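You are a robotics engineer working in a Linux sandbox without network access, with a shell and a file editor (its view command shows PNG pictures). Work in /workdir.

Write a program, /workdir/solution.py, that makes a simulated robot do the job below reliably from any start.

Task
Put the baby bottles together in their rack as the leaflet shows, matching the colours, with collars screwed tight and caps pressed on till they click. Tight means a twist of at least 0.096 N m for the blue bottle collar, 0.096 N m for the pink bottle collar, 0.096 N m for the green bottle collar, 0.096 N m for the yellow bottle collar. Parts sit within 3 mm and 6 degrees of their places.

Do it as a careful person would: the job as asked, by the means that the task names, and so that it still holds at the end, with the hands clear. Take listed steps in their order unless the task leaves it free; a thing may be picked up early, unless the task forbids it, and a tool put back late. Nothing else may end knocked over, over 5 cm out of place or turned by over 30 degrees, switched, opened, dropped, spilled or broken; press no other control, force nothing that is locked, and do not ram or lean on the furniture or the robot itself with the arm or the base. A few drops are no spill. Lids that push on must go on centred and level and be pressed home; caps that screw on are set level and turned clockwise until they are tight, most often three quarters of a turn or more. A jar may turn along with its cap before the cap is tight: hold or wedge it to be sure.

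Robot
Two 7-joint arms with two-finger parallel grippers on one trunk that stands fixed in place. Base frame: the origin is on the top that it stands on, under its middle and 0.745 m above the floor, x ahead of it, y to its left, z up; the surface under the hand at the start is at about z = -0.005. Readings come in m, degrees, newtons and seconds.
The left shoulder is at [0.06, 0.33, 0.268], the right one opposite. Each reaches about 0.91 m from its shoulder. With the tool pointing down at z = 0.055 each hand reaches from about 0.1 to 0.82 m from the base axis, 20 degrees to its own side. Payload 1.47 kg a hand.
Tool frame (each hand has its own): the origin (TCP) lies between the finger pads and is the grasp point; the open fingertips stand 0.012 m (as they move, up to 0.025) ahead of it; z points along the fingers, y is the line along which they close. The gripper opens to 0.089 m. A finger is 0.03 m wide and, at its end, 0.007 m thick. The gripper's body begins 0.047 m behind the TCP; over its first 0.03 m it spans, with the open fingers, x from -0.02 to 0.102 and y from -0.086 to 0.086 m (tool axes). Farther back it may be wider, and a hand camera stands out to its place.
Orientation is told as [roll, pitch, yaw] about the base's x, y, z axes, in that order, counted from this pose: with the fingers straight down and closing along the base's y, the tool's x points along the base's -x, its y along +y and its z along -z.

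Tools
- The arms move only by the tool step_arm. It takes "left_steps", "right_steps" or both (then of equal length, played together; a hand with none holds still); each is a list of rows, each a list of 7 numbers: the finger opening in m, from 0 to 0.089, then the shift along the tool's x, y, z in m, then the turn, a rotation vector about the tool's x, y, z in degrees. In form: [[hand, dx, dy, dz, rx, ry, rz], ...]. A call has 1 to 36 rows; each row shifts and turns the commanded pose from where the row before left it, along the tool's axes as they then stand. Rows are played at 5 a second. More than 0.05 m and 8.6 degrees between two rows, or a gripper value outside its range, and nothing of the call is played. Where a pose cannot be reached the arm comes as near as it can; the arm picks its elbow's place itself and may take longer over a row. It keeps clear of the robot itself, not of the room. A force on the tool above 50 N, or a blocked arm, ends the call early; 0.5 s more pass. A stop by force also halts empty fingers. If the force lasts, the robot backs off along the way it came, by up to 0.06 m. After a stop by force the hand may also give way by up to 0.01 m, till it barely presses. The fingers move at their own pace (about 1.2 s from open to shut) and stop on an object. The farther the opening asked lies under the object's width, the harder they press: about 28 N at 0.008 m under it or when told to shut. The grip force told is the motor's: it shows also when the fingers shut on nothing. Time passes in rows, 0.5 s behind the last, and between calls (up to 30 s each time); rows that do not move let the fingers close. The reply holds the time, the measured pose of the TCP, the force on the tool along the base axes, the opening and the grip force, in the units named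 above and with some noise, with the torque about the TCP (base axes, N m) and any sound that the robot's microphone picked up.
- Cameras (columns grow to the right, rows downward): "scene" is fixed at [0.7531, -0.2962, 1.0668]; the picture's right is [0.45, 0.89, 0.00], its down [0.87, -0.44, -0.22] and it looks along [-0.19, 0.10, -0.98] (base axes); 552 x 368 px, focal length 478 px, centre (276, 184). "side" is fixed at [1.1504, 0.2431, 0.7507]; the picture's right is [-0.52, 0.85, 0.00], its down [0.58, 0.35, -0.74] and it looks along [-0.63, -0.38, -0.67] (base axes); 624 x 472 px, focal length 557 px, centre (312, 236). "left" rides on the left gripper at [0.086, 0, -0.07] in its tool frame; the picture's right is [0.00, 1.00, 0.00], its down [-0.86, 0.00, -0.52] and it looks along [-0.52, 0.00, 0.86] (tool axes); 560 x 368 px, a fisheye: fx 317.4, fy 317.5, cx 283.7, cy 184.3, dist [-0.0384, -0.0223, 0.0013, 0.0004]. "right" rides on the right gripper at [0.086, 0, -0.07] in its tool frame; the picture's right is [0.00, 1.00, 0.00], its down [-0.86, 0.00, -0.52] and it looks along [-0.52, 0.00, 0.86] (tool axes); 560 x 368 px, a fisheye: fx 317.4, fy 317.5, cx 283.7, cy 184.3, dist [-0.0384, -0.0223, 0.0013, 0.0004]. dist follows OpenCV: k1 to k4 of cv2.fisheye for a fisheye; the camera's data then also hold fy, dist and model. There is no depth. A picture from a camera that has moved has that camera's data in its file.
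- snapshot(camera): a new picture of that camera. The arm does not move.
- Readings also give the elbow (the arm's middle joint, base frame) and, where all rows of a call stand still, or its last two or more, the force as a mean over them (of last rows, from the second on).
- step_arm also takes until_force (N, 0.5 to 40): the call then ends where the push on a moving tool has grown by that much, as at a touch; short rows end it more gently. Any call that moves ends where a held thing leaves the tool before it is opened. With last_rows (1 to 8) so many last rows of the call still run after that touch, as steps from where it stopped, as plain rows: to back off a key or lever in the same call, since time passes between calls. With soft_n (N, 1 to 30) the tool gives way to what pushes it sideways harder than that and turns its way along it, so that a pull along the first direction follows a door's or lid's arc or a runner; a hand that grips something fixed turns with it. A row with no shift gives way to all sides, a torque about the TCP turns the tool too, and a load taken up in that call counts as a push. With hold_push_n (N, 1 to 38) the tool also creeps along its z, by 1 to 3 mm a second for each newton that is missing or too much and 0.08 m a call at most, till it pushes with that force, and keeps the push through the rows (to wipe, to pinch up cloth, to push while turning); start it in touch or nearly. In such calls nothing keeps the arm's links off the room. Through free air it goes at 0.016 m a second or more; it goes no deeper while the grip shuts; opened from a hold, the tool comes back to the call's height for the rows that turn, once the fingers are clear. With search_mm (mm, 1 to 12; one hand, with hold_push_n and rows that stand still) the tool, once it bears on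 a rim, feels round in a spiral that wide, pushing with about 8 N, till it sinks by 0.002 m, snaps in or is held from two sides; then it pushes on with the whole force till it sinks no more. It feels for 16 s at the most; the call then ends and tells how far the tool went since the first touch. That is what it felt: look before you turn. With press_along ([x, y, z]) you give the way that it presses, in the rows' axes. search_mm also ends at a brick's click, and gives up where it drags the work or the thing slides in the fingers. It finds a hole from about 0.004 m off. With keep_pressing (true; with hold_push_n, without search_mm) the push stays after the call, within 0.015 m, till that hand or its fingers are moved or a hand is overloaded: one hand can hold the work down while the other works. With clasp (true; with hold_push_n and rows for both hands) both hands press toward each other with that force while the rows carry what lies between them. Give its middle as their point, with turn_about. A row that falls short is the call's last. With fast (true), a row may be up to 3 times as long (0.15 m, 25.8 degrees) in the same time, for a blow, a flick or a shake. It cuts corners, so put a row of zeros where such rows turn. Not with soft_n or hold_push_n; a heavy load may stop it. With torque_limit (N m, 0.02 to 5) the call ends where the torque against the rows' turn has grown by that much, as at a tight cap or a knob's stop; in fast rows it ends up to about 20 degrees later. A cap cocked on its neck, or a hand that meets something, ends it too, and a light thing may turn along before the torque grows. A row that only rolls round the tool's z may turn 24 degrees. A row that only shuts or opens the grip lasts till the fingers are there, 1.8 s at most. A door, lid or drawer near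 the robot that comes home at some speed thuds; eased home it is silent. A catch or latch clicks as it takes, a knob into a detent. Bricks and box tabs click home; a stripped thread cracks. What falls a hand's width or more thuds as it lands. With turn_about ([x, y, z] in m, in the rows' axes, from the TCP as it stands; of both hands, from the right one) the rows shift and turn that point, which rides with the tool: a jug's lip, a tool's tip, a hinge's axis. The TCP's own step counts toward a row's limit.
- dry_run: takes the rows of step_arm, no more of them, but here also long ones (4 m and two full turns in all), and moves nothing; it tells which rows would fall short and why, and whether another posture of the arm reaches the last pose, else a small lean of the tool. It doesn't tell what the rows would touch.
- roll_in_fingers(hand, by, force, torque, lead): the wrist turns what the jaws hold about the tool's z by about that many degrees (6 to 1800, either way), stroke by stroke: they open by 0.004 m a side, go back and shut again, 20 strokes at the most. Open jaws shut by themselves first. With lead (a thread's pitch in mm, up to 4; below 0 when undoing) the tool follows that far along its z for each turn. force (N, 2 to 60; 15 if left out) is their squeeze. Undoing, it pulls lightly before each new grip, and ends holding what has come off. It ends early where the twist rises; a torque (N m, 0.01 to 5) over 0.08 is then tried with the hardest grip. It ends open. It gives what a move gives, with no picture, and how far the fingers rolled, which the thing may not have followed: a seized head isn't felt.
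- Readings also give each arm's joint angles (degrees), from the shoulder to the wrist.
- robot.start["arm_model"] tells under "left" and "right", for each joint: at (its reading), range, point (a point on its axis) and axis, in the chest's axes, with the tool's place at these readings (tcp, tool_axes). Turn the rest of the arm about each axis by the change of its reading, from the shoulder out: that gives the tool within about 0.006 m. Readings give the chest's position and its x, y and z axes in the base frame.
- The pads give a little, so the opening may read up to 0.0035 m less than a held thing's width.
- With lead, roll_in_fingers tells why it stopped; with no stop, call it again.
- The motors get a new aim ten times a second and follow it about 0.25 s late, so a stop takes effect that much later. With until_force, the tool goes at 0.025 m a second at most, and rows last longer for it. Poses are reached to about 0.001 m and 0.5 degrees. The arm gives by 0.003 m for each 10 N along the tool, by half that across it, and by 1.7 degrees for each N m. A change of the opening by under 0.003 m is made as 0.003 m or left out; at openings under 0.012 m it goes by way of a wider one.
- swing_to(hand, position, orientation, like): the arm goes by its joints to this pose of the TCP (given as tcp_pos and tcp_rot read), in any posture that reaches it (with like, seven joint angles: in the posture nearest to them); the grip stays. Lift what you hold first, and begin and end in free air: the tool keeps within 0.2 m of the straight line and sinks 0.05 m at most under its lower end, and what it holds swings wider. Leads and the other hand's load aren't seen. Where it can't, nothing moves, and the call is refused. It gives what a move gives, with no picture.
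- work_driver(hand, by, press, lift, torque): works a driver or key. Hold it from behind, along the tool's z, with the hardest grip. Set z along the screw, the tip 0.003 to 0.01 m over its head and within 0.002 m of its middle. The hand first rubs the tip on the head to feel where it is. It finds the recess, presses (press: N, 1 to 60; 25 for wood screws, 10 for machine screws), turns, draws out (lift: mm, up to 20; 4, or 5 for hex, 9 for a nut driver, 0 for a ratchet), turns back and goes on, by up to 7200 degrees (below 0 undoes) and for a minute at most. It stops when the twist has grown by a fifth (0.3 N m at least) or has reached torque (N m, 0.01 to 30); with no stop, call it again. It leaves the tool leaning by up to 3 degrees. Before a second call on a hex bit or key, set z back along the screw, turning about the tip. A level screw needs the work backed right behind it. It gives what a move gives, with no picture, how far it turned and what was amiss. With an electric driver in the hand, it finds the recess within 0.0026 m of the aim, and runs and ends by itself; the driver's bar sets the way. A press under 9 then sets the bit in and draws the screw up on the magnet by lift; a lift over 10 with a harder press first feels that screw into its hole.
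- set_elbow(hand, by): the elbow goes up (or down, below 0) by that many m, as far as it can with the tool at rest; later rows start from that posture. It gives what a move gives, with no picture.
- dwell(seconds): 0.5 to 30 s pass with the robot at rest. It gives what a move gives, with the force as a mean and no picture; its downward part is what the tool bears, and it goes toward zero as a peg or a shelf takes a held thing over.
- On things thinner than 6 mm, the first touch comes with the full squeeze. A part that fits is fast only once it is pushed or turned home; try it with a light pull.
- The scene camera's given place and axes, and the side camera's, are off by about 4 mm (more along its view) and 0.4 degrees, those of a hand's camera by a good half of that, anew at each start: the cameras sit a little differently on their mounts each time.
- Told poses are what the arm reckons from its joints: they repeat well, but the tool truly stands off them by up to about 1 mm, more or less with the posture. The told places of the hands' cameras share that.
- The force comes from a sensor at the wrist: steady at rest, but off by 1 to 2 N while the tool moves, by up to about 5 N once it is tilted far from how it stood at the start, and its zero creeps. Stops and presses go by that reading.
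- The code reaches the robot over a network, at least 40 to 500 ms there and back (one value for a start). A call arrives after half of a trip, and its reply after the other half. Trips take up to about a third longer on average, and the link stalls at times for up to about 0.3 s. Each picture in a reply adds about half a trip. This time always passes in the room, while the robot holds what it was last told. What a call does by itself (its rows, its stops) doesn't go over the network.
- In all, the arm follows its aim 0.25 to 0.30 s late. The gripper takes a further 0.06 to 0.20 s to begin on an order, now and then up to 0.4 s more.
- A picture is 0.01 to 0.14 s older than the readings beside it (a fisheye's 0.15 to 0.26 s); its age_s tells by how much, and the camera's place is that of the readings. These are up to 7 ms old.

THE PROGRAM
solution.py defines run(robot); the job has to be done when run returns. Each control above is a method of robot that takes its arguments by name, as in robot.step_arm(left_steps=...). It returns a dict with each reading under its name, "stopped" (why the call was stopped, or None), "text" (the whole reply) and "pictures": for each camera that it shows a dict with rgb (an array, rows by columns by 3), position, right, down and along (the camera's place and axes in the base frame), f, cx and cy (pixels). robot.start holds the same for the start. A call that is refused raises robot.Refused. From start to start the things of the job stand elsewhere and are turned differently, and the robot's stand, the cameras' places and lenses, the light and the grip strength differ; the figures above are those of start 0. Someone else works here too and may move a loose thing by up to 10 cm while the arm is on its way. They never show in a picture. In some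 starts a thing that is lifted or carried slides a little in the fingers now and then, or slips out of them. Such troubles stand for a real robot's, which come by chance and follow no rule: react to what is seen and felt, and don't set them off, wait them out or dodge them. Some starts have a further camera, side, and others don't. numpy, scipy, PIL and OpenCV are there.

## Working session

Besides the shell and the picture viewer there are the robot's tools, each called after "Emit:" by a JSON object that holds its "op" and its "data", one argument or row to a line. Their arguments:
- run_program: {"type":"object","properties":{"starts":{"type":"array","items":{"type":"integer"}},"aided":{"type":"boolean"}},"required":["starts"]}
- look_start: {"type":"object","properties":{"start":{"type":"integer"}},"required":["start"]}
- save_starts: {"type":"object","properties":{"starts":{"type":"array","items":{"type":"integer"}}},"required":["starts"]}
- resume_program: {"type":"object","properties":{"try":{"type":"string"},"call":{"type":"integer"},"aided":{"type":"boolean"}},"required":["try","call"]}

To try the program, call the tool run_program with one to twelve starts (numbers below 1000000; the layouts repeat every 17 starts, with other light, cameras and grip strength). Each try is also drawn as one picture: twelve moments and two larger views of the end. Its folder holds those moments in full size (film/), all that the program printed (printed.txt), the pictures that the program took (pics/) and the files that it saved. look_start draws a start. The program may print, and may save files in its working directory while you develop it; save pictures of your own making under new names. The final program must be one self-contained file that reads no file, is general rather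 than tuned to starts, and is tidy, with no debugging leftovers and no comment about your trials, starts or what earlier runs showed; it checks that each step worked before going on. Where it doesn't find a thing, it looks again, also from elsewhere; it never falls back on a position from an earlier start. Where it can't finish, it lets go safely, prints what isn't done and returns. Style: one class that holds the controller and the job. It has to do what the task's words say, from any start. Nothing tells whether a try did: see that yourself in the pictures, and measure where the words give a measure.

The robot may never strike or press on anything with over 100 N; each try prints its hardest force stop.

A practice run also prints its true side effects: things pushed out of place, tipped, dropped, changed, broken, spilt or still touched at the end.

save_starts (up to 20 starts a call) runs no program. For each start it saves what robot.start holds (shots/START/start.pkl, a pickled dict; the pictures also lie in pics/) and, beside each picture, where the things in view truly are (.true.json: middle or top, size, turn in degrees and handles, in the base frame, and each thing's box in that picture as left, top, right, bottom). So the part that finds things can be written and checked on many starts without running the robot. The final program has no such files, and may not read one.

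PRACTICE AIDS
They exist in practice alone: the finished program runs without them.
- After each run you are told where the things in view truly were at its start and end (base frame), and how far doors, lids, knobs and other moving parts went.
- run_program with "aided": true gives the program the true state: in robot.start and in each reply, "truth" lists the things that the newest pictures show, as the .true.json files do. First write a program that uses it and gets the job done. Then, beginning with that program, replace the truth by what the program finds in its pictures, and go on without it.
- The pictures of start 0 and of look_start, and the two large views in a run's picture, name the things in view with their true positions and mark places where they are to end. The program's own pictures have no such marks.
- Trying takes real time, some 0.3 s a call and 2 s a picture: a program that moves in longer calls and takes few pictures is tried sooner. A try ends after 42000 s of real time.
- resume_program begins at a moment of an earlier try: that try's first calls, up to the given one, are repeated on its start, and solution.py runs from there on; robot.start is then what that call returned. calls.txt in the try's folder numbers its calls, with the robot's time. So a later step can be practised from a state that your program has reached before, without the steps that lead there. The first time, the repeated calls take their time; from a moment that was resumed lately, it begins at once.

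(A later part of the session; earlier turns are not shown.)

```bash
cd /workdir && cat dev/src/c_find.py dev/src/d_arm.py
```

```text
# After white balance: the hues over which a colour fades in and out, and the saturations over which it fades in.
HUES = {"pink": ((-62, -48, -8, 6), (0.10, 0.24)), "green": ((82, 98, 148, 164), (0.13, 0.28)),
        "blue": ((198, 207, 228, 242), (0.16, 0.36)), "yellow": ((36, 41, 62, 76), (0.26, 0.50)),
        "tan": ((28, 34, 48, 62), (0.12, 0.44)), "teal": ((155, 168, 200, 210), (0.05, 0.2))}


def tint(view, colour):
    """How much each pixel has this colour, from 0 to 1."""
    if colour not in view.tints:
        hue, saturation, value = cv2.split(cv2.cvtColor(view.rgb / view.white, cv2.COLOR_RGB2HSV))
        hues, saturations = HUES[colour]
        view.tints[colour] = np.float32(np.interp((hue + 90) % 360 - 90, hues, (0, 1, 1, 0))
                                        * np.interp(saturation * value / (value + 6), saturations, (0, 1)))
    return view.tints[colour]


def white_of(rack, views):
    """The camera's colour cast, read from the rack's white top."""
    points = to_base(rack, grid((-0.028, 0, 0.03), (-HOLE_PITCH, 0, HOLE_PITCH), [0]))[None]
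    colours = np.concatenate([sample(v.rgb * v.free[..., None], project(v, points))[0] for v in views])
    colours = colours[colours.min(axis=1) > 60]
    colours = colours[colours.max(axis=1) <= max(245, np.percentile(colours.max(axis=1), 20))]
    return np.median(colours / colours.mean(axis=1, keepdims=True), axis=0)


def surface(thing):
    """Points spread over a part's outside."""
    radii, heights = PROFILES[thing.kind].T
    levels = np.union1d(heights, np.arange(0, heights[-1], 0.008))
    rings = np.interp(levels, heights, radii)[:, None, None] * circle(24) + levels[:, None, None] * Z
    return to_base(thing, rings.reshape(-1, 3))


def colour_spots(views, colour, area, height, radii, taken, count):
    """The places at this height where the views best agree on a ring or disc of the colour."""
    cell = 0.004
    xs, ys = (np.arange(*span, cell) for span in area)
    level = seen_from_above(views, [tint(view, colour) for view in views], xs, ys, height)
    distance = np.linalg.norm(grid(*[np.arange(-12, 13) * cell] * 2), axis=1).reshape(25, 25)
    shape, around = (distance >= radii[0]) & (distance <= radii[1]), np.abs(distance - radii[1] - 0.012) < 0.005
    scores = cv2.filter2D(level, -1, np.float32(shape / shape.sum() - around / around.sum())).ravel()
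    places, spots = grid(xs, ys, [height]), []
    for place in taken:
        scores[np.linalg.norm(places[:, :2] - place[:2], axis=1) < 0.028] = 0
    while len(spots) < count and scores.max() > 0.05:
        spots.append(places[scores.argmax()])
        scores[np.linalg.norm(places - spots[-1], axis=1) < 0.025] = 0
    return spots


# Where each part shows most of its colour: the height over its foot, and the inner and outer radius there.
COLOURED = {"bottle": (0.063, 0.021, 0.028), "teat": (0.010, 0, 0.016), "collar": (0.013, 0.014, 0.024),
            "cap": (0.021, 0, 0.021)}
# Scores at which a thing is surely or likely found, and under which it is gone from where it was.
SURE, LIKELY = 0.7, 0.45
GONE = {"rack": 0.38, "bottle": 0.3, "teat": 0.18, "collar": 0.25, "cap": 0.15}
SLIDING = (0.005, 0.005, 0, 0, 0, 0)


def likeliest(things):
    return max(things, key=lambda thing: thing.score)


def nearest_views(views, spot):
    showing = [view for view in views if sample(view.free, project(view, spot)[None, None]) > 0.5]
    return sorted(showing, key=lambda view: np.linalg.norm(view.place - spot))[:6]


def refit(guess, views, others):
    """Fits a part from a rough guess, in the nearest views that show it."""
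    part = changed(guess, views=nearest_views(views, middle(guess)))
    near = [other for other in others if np.linalg.norm(other.place - middle(guess)) < 0.2]
    part = fit(part, part.views, (0.01, 0.01, 0.004, 10, 10, 10), (12, 8, 5, 3), near)
    if part.score > 0.15:
        part = fit(part, part.views, (0.01, 0.01, 0.004, 10, 10, 10), (5, 3, 2, 2), near)
    return part


def search(seat, views, mat, loose, placed, guesses):
    """The best match for the part that belongs on this seat, wherever and however it lies; None if none is likely."""
    kind, colour = seat.kind, seat.colour
    height, *radii = COLOURED[kind]
    rivals = loose + [other for other in placed if other.kind == kind]
    taken = [to_base(other, Z * COLOURED[other.kind][0]) for other in rivals]
    area, level = mat.place[:2, None] + ((-0.36, 0.4), (-0.52, 0.52)), mat.place[2]
    leaning, fallen = list(turn(circle(6) * 35) @ Z), [*circle(10), -Z]

    def trial(place, axis):
        part = refit(Record(kind=kind, colour=colour, place=place, axes=axes_along(axis)), views, loose + placed)
        lowest = surface(part)[:, 2].min()
        resting = -0.016 < lowest - level < RACK_HEIGHT + 0.006
        perched = abs(lowest - seat.place[2] - 0.005) < 0.02 and abs(to_local(mat, middle(part))[0]) < 0.04
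        apart = all(np.linalg.norm(middle(part) - middle(other)) > 0.024 for other in (rivals if perched else loose + placed))
        return changed(part, score=part.score * (resting or perched) * apart)

    def batches():
        for guess in guesses:
            yield [trial(guess.place, guess.axes[:, 2])]
        for spot_height, shape, axes in ((level + height - 0.003, radii, [Z]),
                                         (level + (0.036 if kind == "bottle" else 0.016), (0, 0.012), fallen),
                                         (level + height * 0.9, (0, 0.014), leaning),
                                         (seat.place[2] + height + 0.005, (0, 0.014), [Z] + leaning + fallen)):
            for spot in colour_spots(views, colour, area, spot_height, shape, taken, 5):
                spot = spot - Z * 0.014 * (kind == "bottle" and axes is fallen)
                yield [trial(spot - height * axis, axis) for axis in axes]

    best = Record(score=0)
    for batch in batches():
        part = likeliest(batch)
        if part.score > max(best.score, 0.3):
            spot = to_base(part, Z * height)
            best = likeliest([part] + [trial(spot - height * axis, axis) for axis in leaning @ part.axes.T if part.score < 0.82])
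        if best.score > SURE:
            break
    return best if best.score > LIKELY else None


# The leaflet's coloured discs and caps: how far each lies across the sheet from its middle, and up the sheet.
LEAFLET_MARKS = {"blue": ((0.074, 0.069), (-0.073, 0.109)), "pink": ((0.108, 0.069), (-0.042, 0.102)),
                 "green": ((0.142, 0.069), (-0.011, 0.095)), "yellow": ((0.176, 0.069), (0.021, 0.087))}
SHEET_AXES = np.array([Y, turn(Y * -28) @ Z])


def find_leaflet(views, rack):
    """Points spread over the leaflet, which leans behind the rack and is found by its coloured marks."""
    table = rack.place[2] - RACK_HEIGHT - MAT_THICKNESS
    places = to_base(rack, grid(np.arange(-0.28, -0.05, 0.003), np.arange(-0.15, 0.15, 0.003), [table - rack.place[2]]))
    turns = rack.axes @ turn(np.outer(np.arange(-20, 21), Z))
    scores = 0
    for colour, marks in LEAFLET_MARKS.items():
        maps = [np.dstack([cv2.GaussianBlur(tint(v, colour), (0, 0), 3) * v.free, v.free]) for v in views]
        for mark in marks @ SHEET_AXES:
            seen = sum(sample(image, project(v, places[:, None] + turns @ mark)) for v, image in zip(views, maps))
            scores = scores + seen[..., 0] / (seen[..., 1] + 0.3)
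    place, yaw = np.unravel_index(scores.argmax(), scores.shape)
    sheet = grid(np.linspace(-0.214, 0.214, 37), np.linspace(0, 0.305, 31)) @ SHEET_AXES
    return to_base(Record(place=places[place], axes=turns[yaw]), sheet)


def find_mat(views, rack):
    """The mat, which lies square under the rack, with its limits along the rack's x and y."""
    mat = Record(place=rack.place - Z * RACK_HEIGHT, axes=rack.axes)
    spans = np.arange(-0.25, 0.35, 0.002), np.arange(-0.55, 0.55, 0.002)
    teal = seen_from_above(views, [tint(view, "teal") for view in views], *spans, 0, mat) > 0.5
    mat.limits = np.array([span[share > share.max() / 3][[0, -1]] for span, share in zip(spans, (teal.sum(1), teal.sum(0)))])
    return mat


def floor_height(mat, points, margin=0.0):
    """The height of the mat, taken as wider by the margin, or else of the table under these points."""
    local = to_local(mat, points)[..., :2]
    beside = np.maximum(mat.limits[:, 0] - local, local - mat.limits[:, 1]).max(axis=-1) > margin
    return mat.place[2] - MAT_THICKNESS * beside


def settle(part, views, mat, others):
    """Rests a part on the mat or the table: upright, if the views bear that out as well as its fitted tilt."""
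    if (np.abs(to_local(mat, middle(part))[:2]) < np.max(RACK_OUTLINE, axis=1)).all():
        return part
    for _ in range(2):
        points = surface(part)
        gap = np.min(points[:, 2] - floor_height(mat, points, -0.004))
        if abs(gap) > 0.007:
            return part
        part = fit(shifted(part, -Z * gap), views, (0.005, 0.005, 0, 3, 3, 3), (4, 2, 2), others)
    if angle_between(part.axes[:, 2], Z) > 35:
        return part
    foot = np.append(middle(part)[:2], floor_height(mat, middle(part)))
    upright = fit(changed(part, place=foot, axes=np.eye(3)), views, SLIDING, (4, 2, 2), others)
    levels = floor_height(mat, upright.place + circle(16) * (PROFILES[part.kind][:, 0].max() - 0.003))
    return upright if upright.score > (0.92 if np.ptp(levels) else 0.75) * part.score else part


def arm_pose(arm, angles):
    """The tool's poses and the joints' points and axes, for rows of joint angles."""
    axes, shift, joints, hinges = np.tile(np.eye(3), (len(angles), 1, 1)), arm.chest, [], []
    for point, axis, change in zip(arm.point, unit(arm.axis), (angles - arm.at).T):
        joints.append(shift + axes @ point)
        hinges.append(axes @ axis)
        axes = axes @ turn(np.outer(change, axis))
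        shift = joints[-1] - axes @ point
    return Record(place=shift + axes @ arm.tcp, axes=axes @ arm.tool_axes.T,
                  joints=np.stack(joints, axis=1), hinges=np.stack(hinges, axis=1))


# Joint angles between which the arm works well, with its elbow up and clear of its limits.
EASY_ANGLES = np.array([(-120, 120), (-60, 95), (-100, 1), (38, 174), (-125, 125), (-70, 150), (-165, 165)])


def joint_angles(arm, poses):
    """The joint angles for rows of tool poses, and which of the poses they reach.

    The third joint turns only by what the shoulder may not.
    """
    offsets = poses.place - arm.shoulder
    angles = np.tile([0.0, 10, 0, 100, 0, 70, 0], (len(offsets), 1))
    angles[:, 0] = -arm.side * np.degrees(np.arctan2(offsets[:, 1], offsets[:, 0]))
    for _ in range(25):
        heading = angles[:, 0] + angles[:, 2]
        angles[:, 0], angles[:, 2] = np.maximum(heading, arm.least_turn), np.minimum(heading - arm.least_turn, 0)
        now = arm_pose(arm, angles)
        miss = np.hstack([poses.place - now.place, 0.3 * (poses.axes - now.axes)[:, :, 2]])
        jacobian = np.dstack([np.cross(now.hinges, now.place[:, None] - now.joints),
                              0.3 * np.cross(now.hinges, now.axes[:, None, :, 2])])
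        jacobian[heading < arm.least_turn, 0] = jacobian[heading >= arm.least_turn, 2] = jacobian[:, 6] = 0
        step = np.linalg.solve(jacobian @ jacobian.swapaxes(1, 2) + 1e-4 * np.eye(7), jacobian @ miss[..., None])[..., 0]
        angles += np.degrees(step) / np.maximum(np.abs(step).max(axis=1, keepdims=True) / 0.3, 1)
    angles[:, 6] = np.sum(turn_vector(poses.axes @ now.axes.swapaxes(1, 2)) * now.hinges[:, 6], axis=1)
    easy = ((angles > EASY_ANGLES[:, 0]) & (angles < EASY_ANGLES[:, 1])).all(axis=1)
    own_side = np.minimum(arm.side * now.place[:, 1], arm.side * now.joints[:, 5, 1]) > -0.22
    return angles, easy & own_side & (np.linalg.norm(miss, axis=1) < 0.001)


def arm_balls(arm, poses):
    """Balls that cover the arm's links, the shoulder's housing first: their middles for each pose, and their radii."""
    shoulder, elbow, wrist = poses.joints[:, [1, 3, 5]].swapaxes(0, 1)
    inward = -arm.side * poses.hinges[:, 1]
    middles = [shoulder + 0.08 * inward, (2 * shoulder + elbow) / 3 + 0.05 * inward, (elbow + wrist) / 2,
               (elbow + 3 * wrist) / 4, wrist]
    return np.stack(middles, axis=1), np.array([0.05, 0.055, 0.085, 0.075, 0.085])


def least_turn(arm, leaflet):
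    """How far the shoulder may turn outward before its housing sweeps into the leaflet."""
    turns = np.arange(-90, 41)
    middles, radii = arm_balls(arm, arm_pose(arm, np.outer(turns, np.eye(7)[0])))
    return turns[cdist(middles[:, 0], leaflet).min(axis=1) < radii[0] + 0.02].max(initial=turns[0])


# The palm, the wrist, the box at the palm's back, the camera's stalk and the camera, each with a margin.
HAND_BLOCKS = [((-0.041, 0.041), (-0.058, 0.058), (-0.150, -0.066)), ((-0.048, 0.048), (-0.048, 0.048), (-0.290, -0.150)),
               ((-0.064, -0.03), (-0.025, 0.025), (-0.128, -0.078)), ((0.03, 0.09), (-0.012, 0.012), (-0.108, -0.072)),
               ((0.066, 0.117), (-0.020, 0.020), (-0.106, -0.057))]


def hand_blocks(opening):
    links = ((-0.02, 0.02), (-opening / 2 - 0.042, opening / 2 + 0.042), (-0.09, -0.047))
    return np.array([*finger_blocks(opening), links, *HAND_BLOCKS])


COLUMN_RADIUS = 0.065
AMPLE = 0.018  # Room in m beyond which more makes no difference.


def block_room(poses, blocks, points):
    """How near these points come to blocks that ride on the tool through rows of poses."""
    low, high = blocks[..., 0], blocks[..., 1]
    local = (points - poses.place[:, None]) @ poses.axes
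    local = local[((local > low.min(axis=0) - AMPLE) & (local < high.max(axis=0) + AMPLE)).all(axis=-1), None]
    return np.linalg.norm(local - np.clip(local, low, high), axis=-1).min(initial=AMPLE)


def floor_room(poses, blocks, mat):
    """How far the blocks stay above the mat and the table, for each of the poses."""
    corners = poses.place[:, None] + np.vstack([grid(*block) for block in blocks]) @ poses.axes.swapaxes(1, 2)
    return (corners[..., 2] - floor_height(mat, corners, 0.003)).min(axis=1)


def link_room(arm, angles, points):
    """How near the arm's links come to those of the points that are not on its own column."""
    middles, radii = arm_balls(arm, arm_pose(arm, angles))
    points = points[np.linalg.norm((points - arm.shoulder)[:, :2], axis=1) > COLUMN_RADIUS + 0.001]
    return (cdist(middles.reshape(-1, 3), points).min(axis=1).reshape(-1, len(radii)) - radii).min()


# The ways to hold each part: the pads' place over its foot and its distance from the pads' edges, the part's width
# there, the opening that grips it, and whether it can be put in its place when held so.
GRIPS = {"bottle": [Record(height=0.062, inset=0.011, width=0.050, squeeze=0.040, fits=True)],
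         "teat": [Record(height=0.0140, inset=0.005, width=0.026, squeeze=0.015, fits=True),
                  Record(height=0.0055, inset=0.005, width=0.036, squeeze=0.026, fits=False)],
         "collar": [Record(height=0.0085, inset=0.005, width=0.047, squeeze=0.035, fits=True)],
         "cap": [Record(height=0.018, inset=0.008, width=0.046, squeeze=0.038, fits=True)]}
SLACK = 0.022  # By so much the fingers open wider than the part.
# A part that is let go with less tilt than this comes to stand on its foot.
RIGHTING = {"bottle": 3, "teat": 30, "collar": 45, "cap": 25}


def grasps(part, grip, mat):
    """Tool poses that take a part by its sides, their lean from its axis, and how awkward each is."""
    spins, leans, corners = grid(np.arange(0, 360, 15), np.arange(-180, 180, 7.5), (0, -1, 1)).T
    axes = part.axes @ tool_axes(spins, leans)
    pads = np.outer(corners * (0.015 - grip.inset), X) + Z * (fingertip(grip.width) - grip.inset)
    poses = Record(place=to_base(part, Z * grip.height) - np.einsum("nij,nj->ni", axes, pads), axes=axes)
    lifts = np.maximum(0.0015 - floor_room(poses, finger_blocks(grip.width) + finger_blocks(grip.width + SLACK), mat), 0)
    poses = shifted(poses, np.outer(lifts, Z))
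    slants = angle_between(axes[:, :, 2], -Z)
    costs = np.abs(leans) + 1.5 * np.maximum(slants - 45, 0) + 30 * np.abs(axes[:, 2, 1]) + 4 * np.abs(corners) + 5000 * lifts
    usable = (slants < 62) & (lifts < 0.003)
    blocks, own = hand_blocks(grip.width + 0.003), surface(part)
    usable[usable] = [block_room(select(poses, [i]), blocks, own) > 0.001 for i in np.flatnonzero(usable)]
    return select(poses, usable), np.abs(leans[usable]), costs[usable]


def holding(held, target, axes):
    """The tool's pose, near these axes, that stands the held part upright with its foot on the target."""
    axes = axes_along(axes @ held.axes[:, 2]).T @ axes
    return Record(place=target - axes @ held.place, axes=axes)


def in_fingers(part, grip):
    """A part's pose in the tool frame once the closing fingers have centred it and squared it to their pads."""
    axes = axes_along(unit(part.axes[:, 2] * (1, 0, 1)))
    return changed(part, place=to_base(part, Z * grip.height) * (1, 0, 1) - axes[:, 2] * grip.height, axes=axes, grip=grip)


def let_go(part, mat):
    """How a part comes to rest when it is let go on the mat."""
    if angle_between(part.axes[:, 2], Z) > RIGHTING[part.kind] + 5:
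        return part
    return changed(part, place=np.append(part.place[:2], mat.place[2]), axes=np.eye(3))
```

```bash
cd /workdir && cat dev/src/e_job.py
```

```text
# Heights of the parts' feet over the foot of their bottle: where they are set down, and where they end.
SET_DOWN = {"bottle": 0.0, "teat": 0.0945, "collar": 0.095, "cap": 0.103}
HOME = {"bottle": 0.0, "teat": 0.0945, "collar": 0.089, "cap": 0.102}
# How far a part that was set down may seem to lean, and the hand that sets it down, in degrees.
MOST_TILT = {"bottle": 6, "teat": 9, "collar": 8, "cap": 16}
MOST_LEAN = 31
RING_GRIP = 0.0368  # The TCP's height over a collar's foot when the fingertips rest on the step under its upper ring.
TIGHT = 0.16  # N m; a margin over the 0.096 that is asked for.
TRIES = 6
STILL = np.zeros(6)

# Places for the left camera, mirrored for the right one: x and y from the rack, z, and the tool's yaw and pitch.
OVERVIEWS = (((0, 0.3, 0.42, 180, 10), (0.14, 0.3, 0.4, 180, 31), (0.14, 0.1, 0.4, 180, 31), (0, 0.1, 0.42, 180, 10)),
             ((-0.15, 0.4, 0.36, 250, 10), (0.2, 0.36, 0.3, 190, 31), (0.04, 0.2, 0.3, 180, 15), (0.2, 0.18, 0.3, 170, 31),
              (0.15, 0.02, 0.3, 150, 31), (-0.07, 0.06, 0.33, 180, 5)))
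RACK_VIEWS = ((0, 0.2, 0.25, 260, -10), (0.1, 0.03, 0.26, 180, 0), (0, -0.14, 0.26, 80, 0))


class BottleAssembly:
    """Drives one arm at a time through the job. A step that goes wrong raises RuntimeError and is tried anew."""

    def __init__(self, robot):
        self.robot = robot
        self.troubles = RuntimeError, robot.Refused
        self.readings = robot.start
        self.arms = {}
        chest = np.array(robot.start["chest position"])
        for hand, side in SIDES.items():
            model = {name: np.array(value) for name, value in robot.start["arm_model"][hand].items()}
            self.arms[hand] = Record(**model, side=side, chest=chest, shoulder=chest + model["point"][0], least_turn=25,
                                     mounting=np.zeros(6), white=np.ones(3, np.float32))
        self.hand = "left"
        self.opening = OPEN
        self.held = None
        self.clicked = False
        self.unloaded = 0.0
        self.rack = self.mat = None
        self.leaflet = np.empty((0, 3))
        self.loose = []
        self.placed, self.done = set(), set()
        self.mishaps = Counter()
        self.random = np.random.default_rng(0)

    # The job

    def run(self):
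        try:
            self.prepare()
            for kind in PROFILES:
                for colour in COLOURS * TRIES:
                    if self.next_kind(colour) == kind:
                        self.attempt(kind, colour)
            self.park()
        except self.troubles as mishap:
            print(f"Stopped: {mishap}.")
        undone = [f"{kind} for the {colour} place" for kind in PROFILES for colour in COLOURS if (kind, colour) not in self.done]
        print("Not done: " + ", ".join(undone) + "." if undone else "All four bottles are put together.")

    def next_kind(self, colour):
        return next((kind for kind in PROFILES if (kind, colour) not in self.done), None)

    def attempt(self, kind, colour):
        try:
            self.assemble(kind, colour)
            self.done.add((kind, colour))
        except self.troubles as mishap:
            print(f"{kind} for the {colour} place: {mishap}.")
            self.mishaps[kind, colour] += 1
            self.free_hand(self.seat(kind, colour))
            self.survey()

    def assemble(self, kind, colour):
        if (kind, colour) not in self.placed:
            self.bring(kind, colour)
        part = self.examine(kind, colour)
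        if kind == "collar":
            self.screw(part, self.seat(kind, colour))
        elif kind == "cap":
            self.press(part)

    def bring(self, kind, colour):
        """Takes a part to its place, by way of the mat if it has to be gripped anew."""
        seat = self.seat(kind, colour)
        for _ in range(7):
            plan = self.choose(seat, self.mishaps[kind, colour])
            if not self.pick(plan):
                continue
            if plan.direct and (way := self.plan_seating(kind, colour)):
                return self.put_in(kind, colour, way)
            self.put_aside(seat)
            self.survey()
        raise RuntimeError("found no grip that fits its place")

    def free_hand(self, seat):
        """Leaves the hand empty and above everything; what cannot be put aside is set down where it is."""
        for _ in range(3):
            try:
                if not self.held:
                    self.grip(min(max(self.opening, self.reading("width") + 0.012), OPEN))
                self.withdraw()
                if self.held:
                    self.put_aside(seat)
                return
            except self.troubles as mishap:
                print(f"Freeing the hand: {mishap}.")
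        if self.held:
            self.move(shifted(self.tool, Z * (self.mat.place - self.tool.place)), until_force=4)
            self.release(SLACK)

    # Picking and placing

    def pick(self, plan):
        """Takes a part and lifts it, unless it turns out not to lie as the plan has it; tells which."""
        self.use(plan.hand)
        self.grip(plan.grip.width + SLACK)
        self.travel(plan.hover)
        part, views, others = plan.part, [], self.parts(plan.part)
        for gap in (0.06, 0.0, 0.0):
            views.append(self.look())
            part = self.follow(part, views, others)
            shift = to_base(part, Z * plan.grip.height) - to_base(plan.part, Z * plan.grip.height)
            if np.linalg.norm(shift) > 0.006 or angle_between(part.axes[:, 2], plan.part.axes[:, 2]) > 9:
                vars(plan.part).update(vars(part), views=views + part.views)
                self.move(changed(self.tool, place=plan.hover.place))
                return False
            if np.linalg.norm(plan.pose.place + shift - self.tool.place) > 0.002:
                self.approach(shifted(plan.pose, shift + plan.up * gap))
        self.grip(plan.grip.squeeze)
        self.loose = [other for other in self.loose if other is not plan.part]
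        self.held = in_fingers(relative(self.tool, part), plan.grip)
        self.move(shifted(self.tool, plan.up * 0.02), 0.007)
        self.move(changed(self.tool, place=plan.hover.place))
        return True

    def put_in(self, kind, colour, way):
        self.travel(way.hover)
        self.clicked = False
        entry = HOLE_DEPTH + 0.008 if kind == "bottle" else 0.013
        for _ in range(3):
            self.move(shifted(self.take_aim(kind, colour), Z * 0.065))
            pose = self.take_aim(kind, colour)
            self.move(shifted(pose, Z * 0.05))
            if not self.move(shifted(pose, Z * entry), until_force=5):
                self.touch(shifted(pose, -Z * 0.004))
            if self.tool.place[2] - pose.place[2] > 0.003:
                self.play([STILL] * 3, hold_push_n=5, search_mm=3, press_along=(-self.tool.axes[2]).tolist())
                self.ease()
            if self.tool.place[2] - pose.place[2] < 0.004:
                self.placed.add((kind, colour))
                return self.release(0.012)
            self.move(shifted(self.tool, Z * 0.08))
        raise RuntimeError("it does not go into its place")

    def take_aim(self, kind, colour):
        """Sees how the part sits in the fingers and where its place is, and gives the tool's pose to set it down."""
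        view = self.look()
        self.see_held(view)
        if angle_between(self.held.axes[:, 2], self.tool.axes[2]) > 20:
            raise RuntimeError("it turned in the fingers")
        return holding(self.held, self.see_place(colour, [view]) + Z * SET_DOWN[kind], self.tool.axes)

    def put_aside(self, seat):
        """Sets the held part on a free spot of the mat, as near upright as the grip allows."""
        self.see_held(self.look())
        way = self.plan_aside(seat)
        self.travel(way.hover)
        if not self.move(shifted(way.pose, Z * 0.02), until_force=6):
            self.touch(shifted(way.pose, -Z * 0.005))
        self.loose.append(let_go(absolute(self.tool, self.held), self.mat))
        self.release(SLACK)

    def release(self, slack):
        width, self.held = self.held.grip.width, None
        self.grip(width + slack)
        self.move(shifted(self.tool, Z * 0.03), 0.01)
        self.withdraw()

    # Screwing and pressing

    def screw(self, collar, seat):
        """Runs the collar down by its upper ring and tightens it; one that binds too high is backed off first."""
        for _ in range(10):
            height = collar.place[2]
            binds = self.twist(collar, 288, 24, 8) > 0.04 or collar.place[2] > height - 0.001
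            if binds and self.tighten(collar):
                if collar.place[2] < seat.place[2] + 0.0025:
                    self.grip(0.056)
                    return self.withdraw()
                self.twist(collar, -288, -12, 18)
        raise RuntimeError("the collar does not come tight")

    def tighten(self, collar):
        """Tells whether the collar takes the full torque; where the bottle turns along, it is pressed down harder."""
        for force in (23, 30, 38):
            torque = self.twist(collar, 60, 3, force)
            if not 0.06 < torque < 0.85 * TIGHT:
                return torque > 0.06
        return False

    def grip_ring(self, collar, wound):
        """Grips the collar's upper ring, with the wrist wound back from its middle by so many degrees."""
        self.grip(0.054)
        back = self.reading("joint angles")[6] * self.arm.side - wound
        self.play(np.tile(np.r_[0, 0, -0.004, 0, 0, back] / 14, (14, 1)))
        upright = axes_along(-self.tool.axes[:, 2]).T @ self.tool.axes
        for height in RING_GRIP + np.array([0, 0.003, -0.003]):
            self.approach(Record(place=collar.place + Z * (height + 0.004), axes=upright))
            self.approach(Record(place=collar.place + Z * height, axes=upright))
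            self.grip(0.03)
            if abs(self.reading("width") - 0.040) < 0.003:
                return
            self.grip(0.054)
        raise RuntimeError("the fingers miss the collar's ring")

    def twist(self, collar, degrees, pace, force):
        """Turns the collar by one stroke under a push, notes how it sinks, and gives the torque that it took."""
        self.grip_ring(collar, degrees / 2)
        self.push(5, force)
        zero = self.reading("torque")[2]
        stopped = self.play([np.r_[STILL[:5], pace]] * int(degrees / pace), hold_push_n=force, torque_limit=TIGHT)
        torque = TIGHT if stopped and "torque" in self.readings["stopped"] else self.reading("torque")[2] - zero
        self.ease()
        collar.place = np.append(collar.place[:2], self.tool.place[2] - RING_GRIP)
        return torque

    def press(self, cap):
        """Presses on the cap's top with shut fingers until it clicks."""
        top = changed(self.tool, place=middle(cap) + Z * (0.021 + fingertip(0)))
        self.move(shifted(top, Z * 0.02))
        self.grip(0)
        self.move(shifted(top, Z * 0.008))
        if not self.touch(shifted(top, -Z * 0.006)):
            raise RuntimeError("the fingers do not meet the cap")
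        for force in (24, 31, 38):
            self.push(8, force)
            if self.clicked:
                break
        self.ease()
        self.withdraw()
        if not self.clicked:
            raise RuntimeError("the cap does not click")

    # Looking

    def prepare(self):
        """Finds the rack, the leaflet and the mat, measures how the cameras sit on their mounts, and finds the parts."""
        for self.hand in SIDES:
            self.move(shifted(self.tool, Z * max(0.34 - self.tool.place[2], 0)))
        self.use("left")
        views = []
        for x, y in ((0.46, 0.05), (0.5, -0.12), (0.5, 0.22), (0.62, 0.05)):
            self.travel(Record(place=np.array([x - 0.04, y, 0.33]), axes=tool_axes(180, 28)))
            views.append(self.look())
            rack = fit(find_rack(views, 0.03), views, (0.02, 0.02, 0.02, 0, 0, 5), (10, 6, 4, 2, 2))
            if rack.score > LIKELY and len(views) > 1:
                break
        else:
            raise RuntimeError("the rack is not to be seen")
        self.rack, self.arm.white[:] = rack, white_of(rack, views)
        self.see_surroundings(views)
        views, racks = [], []
        for hand, arm in self.arms.items():
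            own = self.look_from(hand, RACK_VIEWS[::-1] + OVERVIEWS[0][::-1])
            racks.append(fit(rack, own, (0.02, 0.02, 0.02, 0, 0, 5), (14, 10, 7, 5, 3, 2, 2, 2), mounting=arm.mounting))
            arm.white[:] = white_of(racks[-1], own)
            for view in own:
                mask_fingers(view, 2)
            views += own
        self.rack = changed(racks[0], place=np.mean([rack.place for rack in racks], axis=0))
        self.see_surroundings(views)
        self.survey(views)

    def see_surroundings(self, views):
        self.mat, self.leaflet = find_mat(views, self.rack), find_leaflet(views, self.rack)
        for arm in self.arms.values():
            arm.least_turn = least_turn(arm, self.leaflet)

    def survey(self, views=()):
        """Finds the rack and all loose parts anew, looking from further places if one is missing."""
        for places in OVERVIEWS:
            if places is not OVERVIEWS[0] or not views:
                for hand in sorted(SIDES, key=lambda hand: hand != self.hand):
                    views = [*views, *self.look_from(hand, places)]
            guesses = (self.rack, (4, 3, 2, 2)), (find_rack(views, self.rack.place[2]), (12, 8, 5, 3, 2, 2))
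            self.rack = likeliest(fit(guess, views, (0.01, 0.01, 0, 0, 0, 3), reaches, self.loose, riders=self.seated(COLOURS))
                                  for guess, reaches in guesses)
            if self.find_parts(views):
                return

    def find_parts(self, views):
        """Lists the loose parts, and tells whether all are there."""
        earlier, self.loose = self.loose, []
        placed = self.parts()
        for kind in ("bottle", "collar", "cap", "teat"):
            seats = [self.seat(kind, colour) for colour in COLOURS if (kind, colour) not in self.placed]
            for seat in seats:
                guesses = [part for part in earlier if (part.kind, part.colour) == (kind, seat.colour)]
                if part := search(seat, views, self.mat, self.loose, placed, guesses):
                    self.loose.append(settle(part, views, self.mat, self.parts()))
        return len(self.loose) + len(self.placed) == len(PROFILES) * len(COLOURS)

    def look_from(self, hand, places):
        """Takes a picture from as near to each of these places as the arm can safely get."""
        self.use(hand)
        self.grip(OPEN)
        side, views = self.arm.side, []
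        changes = grid((0, -0.05, 0.05, 0.1), (0, -0.06, 0.06, 0.12, 0.2), (0, 0.05), (0, -25, 25), (0, -15, 15))
        for place in places:
            x, y, z, yaws, pitches = (place + changes).T
            axes = self.rack.axes @ tool_axes(side * yaws, pitches)
            cameras = to_base(self.rack, np.stack([x, side * y, z - RACK_HEIGHT], axis=1))
< truncated lines 314-363 >
...se RuntimeError("the bottle is no longer where it was")
        return bottle.place

    def examine(self, kind, colour):
        """Looks at a placed part from two sides, and takes it for loose again unless it sits right."""
        foot, views = self.seat("bottle", colour).place, []
        if self.reach(self.hand, foot) > 0.62:
            self.use(min(SIDES, key=lambda hand: self.reach(hand, foot)))
        for axes in sorted(self.rack.axes @ tool_axes(np.array([100, 260])), key=lambda axes: -np.sum(axes * self.tool.axes)):
            self.travel(Record(place=foot + Z * 0.195, axes=axes))
            views.append(self.look())
        foot, seat = self.see_place(colour, views), self.seat(kind, colour)
        guess = changed(seat, place=foot + Z * (SET_DOWN[kind] + HOME[kind]) / 2)
        part = fit(guess, views, (0.005, 0.005, 0.005, 5, 5, 5), (12, 8, 5, 3, 2, 2), self.parts(seat))
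        place = guess.place + middle(part) - middle(guess)
        if (part.score < 0.35 or np.linalg.norm((place - foot)[:2]) > 0.005 or place[2] > foot[2] + SET_DOWN[kind] + 0.0035
                or angle_between(part.axes[:, 2], Z) > MOST_TILT[kind]):
            self.placed.remove((kind, colour))
            self.loose.append(part)
            raise RuntimeError("it does not sit right")
        return changed(seat, place=place)

    # What is where

    def seat(self, kind, colour):
        """A part as it is to end."""
        place = to_base(self.rack, hole_offset(colour) + Z * (HOME[kind] - HOLE_DEPTH))
        return Record(kind=kind, colour="tan" if kind == "teat" else colour, place=place, axes=np.eye(3))

    def seated(self, colours):
        return [self.seat(kind, colour) for kind in PROFILES for colour in colours if (kind, colour) in self.placed]

    def parts(self, *but):
        """All parts, loose, placed or held, but for those that are given."""
        parts = self.loose + self.seated(COLOURS) + ([absolute(self.tool, self.held)] if self.held else [])
        return [part for part in parts if not any(np.array_equal(part.place, other.place) for other in but)]

    def obstacles(self, *but):
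        """Points over all that the hand must keep off."""
        but = [absolute(self.tool, self.held)] if self.held else but
        clouds = [self.leaflet] + [surface(part) for part in self.parts(*but)]
        for arm in self.arms.values():
            clouds += [arm.shoulder + circle(24) * COLUMN_RADIUS - Z * drop for drop in np.arange(0.1, 0.27, 0.02)]
        if self.rack:
            clouds.append(to_base(self.rack, grid(*(np.arange(*span, 0.006) for span in RACK_OUTLINE), [0])))
        return np.vstack(clouds)

    def ceiling(self):
        """The height above which a part can be carried anywhere."""
        return self.mat.place[2] + (0.14 if all(kind == "bottle" for kind, _ in self.placed) else 0.175)

    def reach(self, hand, place):
        return np.linalg.norm((place - self.arms[hand].shoulder)[..., :2], axis=-1)

    # Planning

    def plan(self, hand, poses, costs, opening, ups=Z, rise=0.0, but=()):
        """The best of these poses for the hand to come down to along `ups`, from `rise` higher; None if none will do."""
        arm, blocks, obstacles = self.arms[hand], hand_blocks(opening), self.obstacles(*but)
        ups = np.broadcast_to(ups, poses.place.shape)
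        hovers = shifted(poses, ups * rise / ups[:, 2:])
        (low, reached), (high, above) = joint_angles(arm, poses), joint_angles(arm, hovers)
        usable = reached & above & (np.abs(low - high).max(axis=1) < 70) & (floor_room(poses, blocks[-6:], self.mat) > 0.005)
        costs = costs + np.abs(low[:, 6]) / 40 + np.maximum(np.abs(low[:, 4]) - 60, 0) / 4
        best = None
        for i in np.flatnonzero(usable)[np.argsort(costs[usable])]:
            if best and costs[i] >= best.cost:
                break
            way = Record(place=np.linspace(poses.place[i], hovers.place[i], int(rise / 0.02) + 1), axes=poses.axes[i])
            near = obstacles[np.linalg.norm(obstacles - poses.place[i], axis=1) < 0.4]
            room = min(block_room(way, blocks, near), link_room(arm, np.array([low[i], high[i]]), obstacles))
            cost = costs[i] + 60 * (1 - room / AMPLE) ** 3
            if room > 0.003 and (not best or cost < best.cost):
                best = Record(hand=hand, pose=select(poses, i), hover=select(hovers, i), up=ups[i], cost=cost, index=i, room=room)
        return best

    def plan_grasp(self, part, seat, mishaps=0):
        """The best way to take a part that is bound for this seat; after mishaps others get a chance."""
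        plans = []
        doubtful = angle_between(part.axes[:, 2], Z) > 3 and (part.kind == "teat" or mishaps > 0)
        for grip in GRIPS[part.kind]:
            poses, leans, costs = grasps(part, grip, self.mat)
            if not len(costs):
                continue
            costs = costs + self.random.uniform(0, 8 * mishaps, len(costs))
            closing = poses.axes[:, :, 1]
            ups = unit(unit(Z - closing * closing[:, 2:]) - poses.axes[:, :, 2])
            rise = max(self.ceiling() - surface(part)[:, 2].min(), 0.07)
            for hand in SIDES:
                direct = (leans < MOST_LEAN) & (self.reach(hand, seat.place) < 0.66 + 0.003 * leans) & (grip.fits and not doubtful)
                extra = 60 * ~direct + 2 * (hand != self.hand)
                if way := self.plan(hand, poses, costs + extra, grip.width + SLACK, ups, rise, [part]):
                    plans.append(changed(way, part=part, grip=grip, direct=direct[way.index], lean=leans[way.index]))
        return min(plans, key=lambda plan: plan.cost, default=None)

    def choose(self, seat, mishaps):
        """A way to take a loose part that belongs on this seat, or else one that leaves no room for that."""
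        wanted = [part for part in self.loose if (part.kind, part.colour) == (seat.kind, seat.colour)]
        if not wanted:
            raise RuntimeError("it is not to be seen")
        for part in sorted(wanted, key=lambda part: (middle(part)[2] < self.mat.place[2] + 0.09, part.place[1])):
            if plan := self.plan_grasp(part, seat, mishaps):
                return plan
        gaps = [np.linalg.norm(middle(part) - middle(wanted[0])) for part in self.loose]
        for i in np.argsort(gaps)[1:]:
            if gaps[i] < 0.12 and (plan := self.plan_grasp(self.loose[i], seat, mishaps)):
                return changed(plan, direct=False)
        raise RuntimeError("there is no room to grip it")

    def plan_seating(self, kind, colour):
        axes = turn(np.outer(np.arange(0, 360, 10), Z)) @ holding(self.held, np.zeros(3), self.tool.axes).axes
        target = self.seat("bottle", colour).place + Z * SET_DOWN[kind]
        poses = Record(place=target - axes @ self.held.place, axes=axes)
        costs = 6 * np.abs(axes[:, :, 1] @ self.rack.axes[:, 1])
        return self.plan(self.hand, poses, costs, self.held.grip.width + 0.012, rise=max(self.ceiling() - target[2], 0.075))

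    def plan_aside(self, seat):
        """A way to stand the held part on the mat, or else to lay it down, so that the next grip is a better one."""
        held, spots = self.held, self.free_spots(seat)
        indices, yaws, tilts = grid(np.arange(len(spots)), np.arange(0, 360, 15), [*range(-45, 46, 5), -90, 90]).T
        pitches = np.degrees(np.arctan2(held.axes[0, 2], -held.axes[2, 2])) + tilts
        standing = np.abs(tilts) <= RIGHTING[held.kind]
        axes = tool_axes(yaws, pitches)
        places = spots[indices] - axes @ middle(held)
        places[:, 2] = self.mat.place[2] - (axes[:, 2] @ surface(held).T).min(axis=1)
        slants = angle_between(axes[:, :, 2], -Z)
        costs = 4 * indices + np.where(standing, np.abs(tilts), 200) + 1.5 * np.maximum(slants - 45, 0)
        left, ways = (slants < 63) & (standing | (np.abs(tilts) == 90)), []
        while len(ways) < 16 and left.any():
            way = self.plan(self.hand, Record(place=places[left], axes=axes[left]), costs[left], held.grip.width + SLACK,
                            rise=self.ceiling() - self.mat.place[2])
            if not way:
                break
            ways.append(way)
            best = np.flatnonzero(left)[way.index]
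            after = self.plan_grasp(let_go(absolute(way.pose, held), self.mat), seat)
            if after and after.room > 0.008 and (after.direct or after.lean < 55 and not standing[best]):
                return way
            left &= (indices != indices[best]) | (np.cos(np.radians(yaws - yaws[best])) < 0.8) & ~standing[best]
        if not ways:
            raise RuntimeError("there is no room to set it down")
        return ways[0]

    def free_spots(self, seat):
        """Spots on the mat that this hand and the one nearest the seat can reach, the roomiest and handiest first."""
        taker = min(SIDES, key=lambda hand: self.reach(hand, seat.place))
        spots = to_base(self.mat, grid(*(np.arange(low + 0.04, high - 0.035, 0.015) for low, high in self.mat.limits), [0]))
        free = cdist(spots[:, :2], self.obstacles()[:, :2]).min(axis=1)
        costs = (2000 * np.maximum(0.075 - free, 0) + 100 * np.abs(self.reach(taker, spots) - 0.5)
                 + 1000 * np.maximum(np.maximum(self.reach(self.hand, spots), self.reach(taker, spots)) - 0.66, 0))
        chosen = []
        for i in np.argsort(costs):
            if free[i] > 0.04 and all(np.linalg.norm(spots[i] - spots[j]) > 0.05 for j in chosen):
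                chosen.append(i)
        return spots[chosen[:8]]

    # Moving

    @property
    def arm(self):
        return self.arms[self.hand]

    @property
    def tool(self):
        axes = Rotation.from_euler("xyz", self.reading("tcp_rot"), degrees=True).as_matrix() @ TOOL_DOWN
        return Record(place=self.reading("tcp_pos"), axes=axes)

    def reading(self, name):
        return np.array(self.readings[f"{self.hand}_{name}"])

    def call(self, control, **arguments):
        """Runs one of the robot's controls, makes sure that a held part still is, and tells whether it was stopped."""
        self.readings = getattr(self.robot, control)(**arguments)
        self.clicked |= "snap" in self.readings["text"].partition("heard:")[2]
        if self.held and self.reading("width") < self.held.grip.squeeze + 0.0015:
            self.held = None
            raise RuntimeError("it slipped out of the fingers")
        return bool(self.readings["stopped"])

    def play(self, rows, **options):
        steps = [[float(self.opening), *map(float, row)] for row in rows]
        return self.call("step_arm", **{f"{self.hand}_steps": steps}, **options)

    def grip(self, opening):
        if opening != self.opening:
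            self.opening = opening
            self.play([STILL])

    def move(self, pose, step=0.03, **options):
        """Moves the tool straight to a pose, and tells whether it was stopped on the way."""
        goal = relative(self.tool, pose)
        spin = turn_vector(goal.axes)
        count = min(int(max(np.linalg.norm(goal.place) / step, np.linalg.norm(spin) / 8)) + 1, 34)
        rows = [np.r_[goal.place @ turn(spin * row / count), spin] / count for row in range(count)]
        return self.play(rows + [STILL] * 2, **options)

    def approach(self, pose):
        if self.move(pose, until_force=7):
            raise RuntimeError("the hand met something on its way")

    def touch(self, pose):
        return self.move(pose, 0.0015, until_force=3.5)

    def push(self, rows, force):
        self.play([STILL] * rows, hold_push_n=force, press_along=(-self.give() @ self.tool.axes).tolist())

    def give(self):
        """The way in which the arm gives under a straight push down: up, and somewhat away from the shoulder."""
        return unit(Z + 0.3 * unit((self.tool.place - self.arm.shoulder) * (1, 1, 0)))

    def ease(self):
        """Backs off until the hand bears no more."""
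        for _ in range(6):
            force = self.reading("contact_force")[2] - self.unloaded
            if force < 2:
                return
            self.move(shifted(self.tool, self.give() * 0.00055 * force), 0.004)

    def withdraw(self):
        """Lifts the hand, with what it holds, above everything."""
        lowest = surface(absolute(self.tool, self.held))[:, 2].min() if self.held else self.tool.place[2] - 0.025
        up = unit(3 * Z - self.tool.axes[:, 2])
        if lowest < self.ceiling():
            self.move(shifted(self.tool, up * (self.ceiling() - lowest) / up[2]))

    def travel(self, goal):
        """Swings the arm to a pose in free air, by way of points higher up and further out if need be."""
        arm, obstacles, blocks = self.arm, self.obstacles(), hand_blocks(self.opening)
        if self.held:
            blocks = np.vstack([blocks, [np.stack([surface(self.held).min(axis=0), surface(self.held).max(axis=0)], axis=1)]])
        detours = [[shifted(end, away) for end in ends] for away in ((0, 0, 0.05), (0.06, 0, 0.05), (0.03, 0, 0.13))
                   for ends in ([goal], [self.tool], [self.tool, goal])]
        best = Record(room=-1)
        for route in ([*stops, goal] for stops in [[], *detours]):
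            angles, reached = joint_angles(arm, Record(place=np.array([p.place for p in route]), axes=np.array([p.axes for p in route])))
            if reached[:-1].all():
                path = np.linspace([self.reading("joint angles"), *angles[:-1]], angles, 16, axis=1).reshape(-1, 7)[1:-1]
                room = min(block_room(arm_pose(arm, path), blocks, obstacles), link_room(arm, path, obstacles))
                if room > best.room + 0.002:
                    best = Record(room=room, route=route, angles=angles)
                if room > 0.8 * AMPLE:
                    break
        for pose, angles in zip(best.route, best.angles):
            if self.swing(pose, angles):
                raise RuntimeError("the arm was stopped on its way")

    def swing(self, pose, angles):
        """Goes to a pose by the joints, or in straight pieces along that way, and tells whether it was stopped."""
        orientation = Rotation.from_matrix(pose.axes @ TOOL_DOWN).as_euler("xyz", degrees=True)
        try:
            return self.call("swing_to", hand=self.hand, position=pose.place.tolist(), orientation=orientation.tolist(),
                             like=angles.tolist())
        except self.robot.Refused:
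            path = arm_pose(self.arm, np.linspace(self.reading("joint angles"), angles, 6))
            return any(self.move(stop) for stop in [*(select(path, i) for i in range(1, 5)), pose])

    def park(self):
        self.grip(OPEN)
        self.travel(Record(place=np.array([0.36, self.arm.side * 0.52, 0.35]), axes=tool_axes(180 + self.arm.side * 20)))

    def use(self, hand):
        if hand != self.hand:
            self.park()
            self.hand = hand


def run(robot):
    BottleAssembly(robot).run()
```

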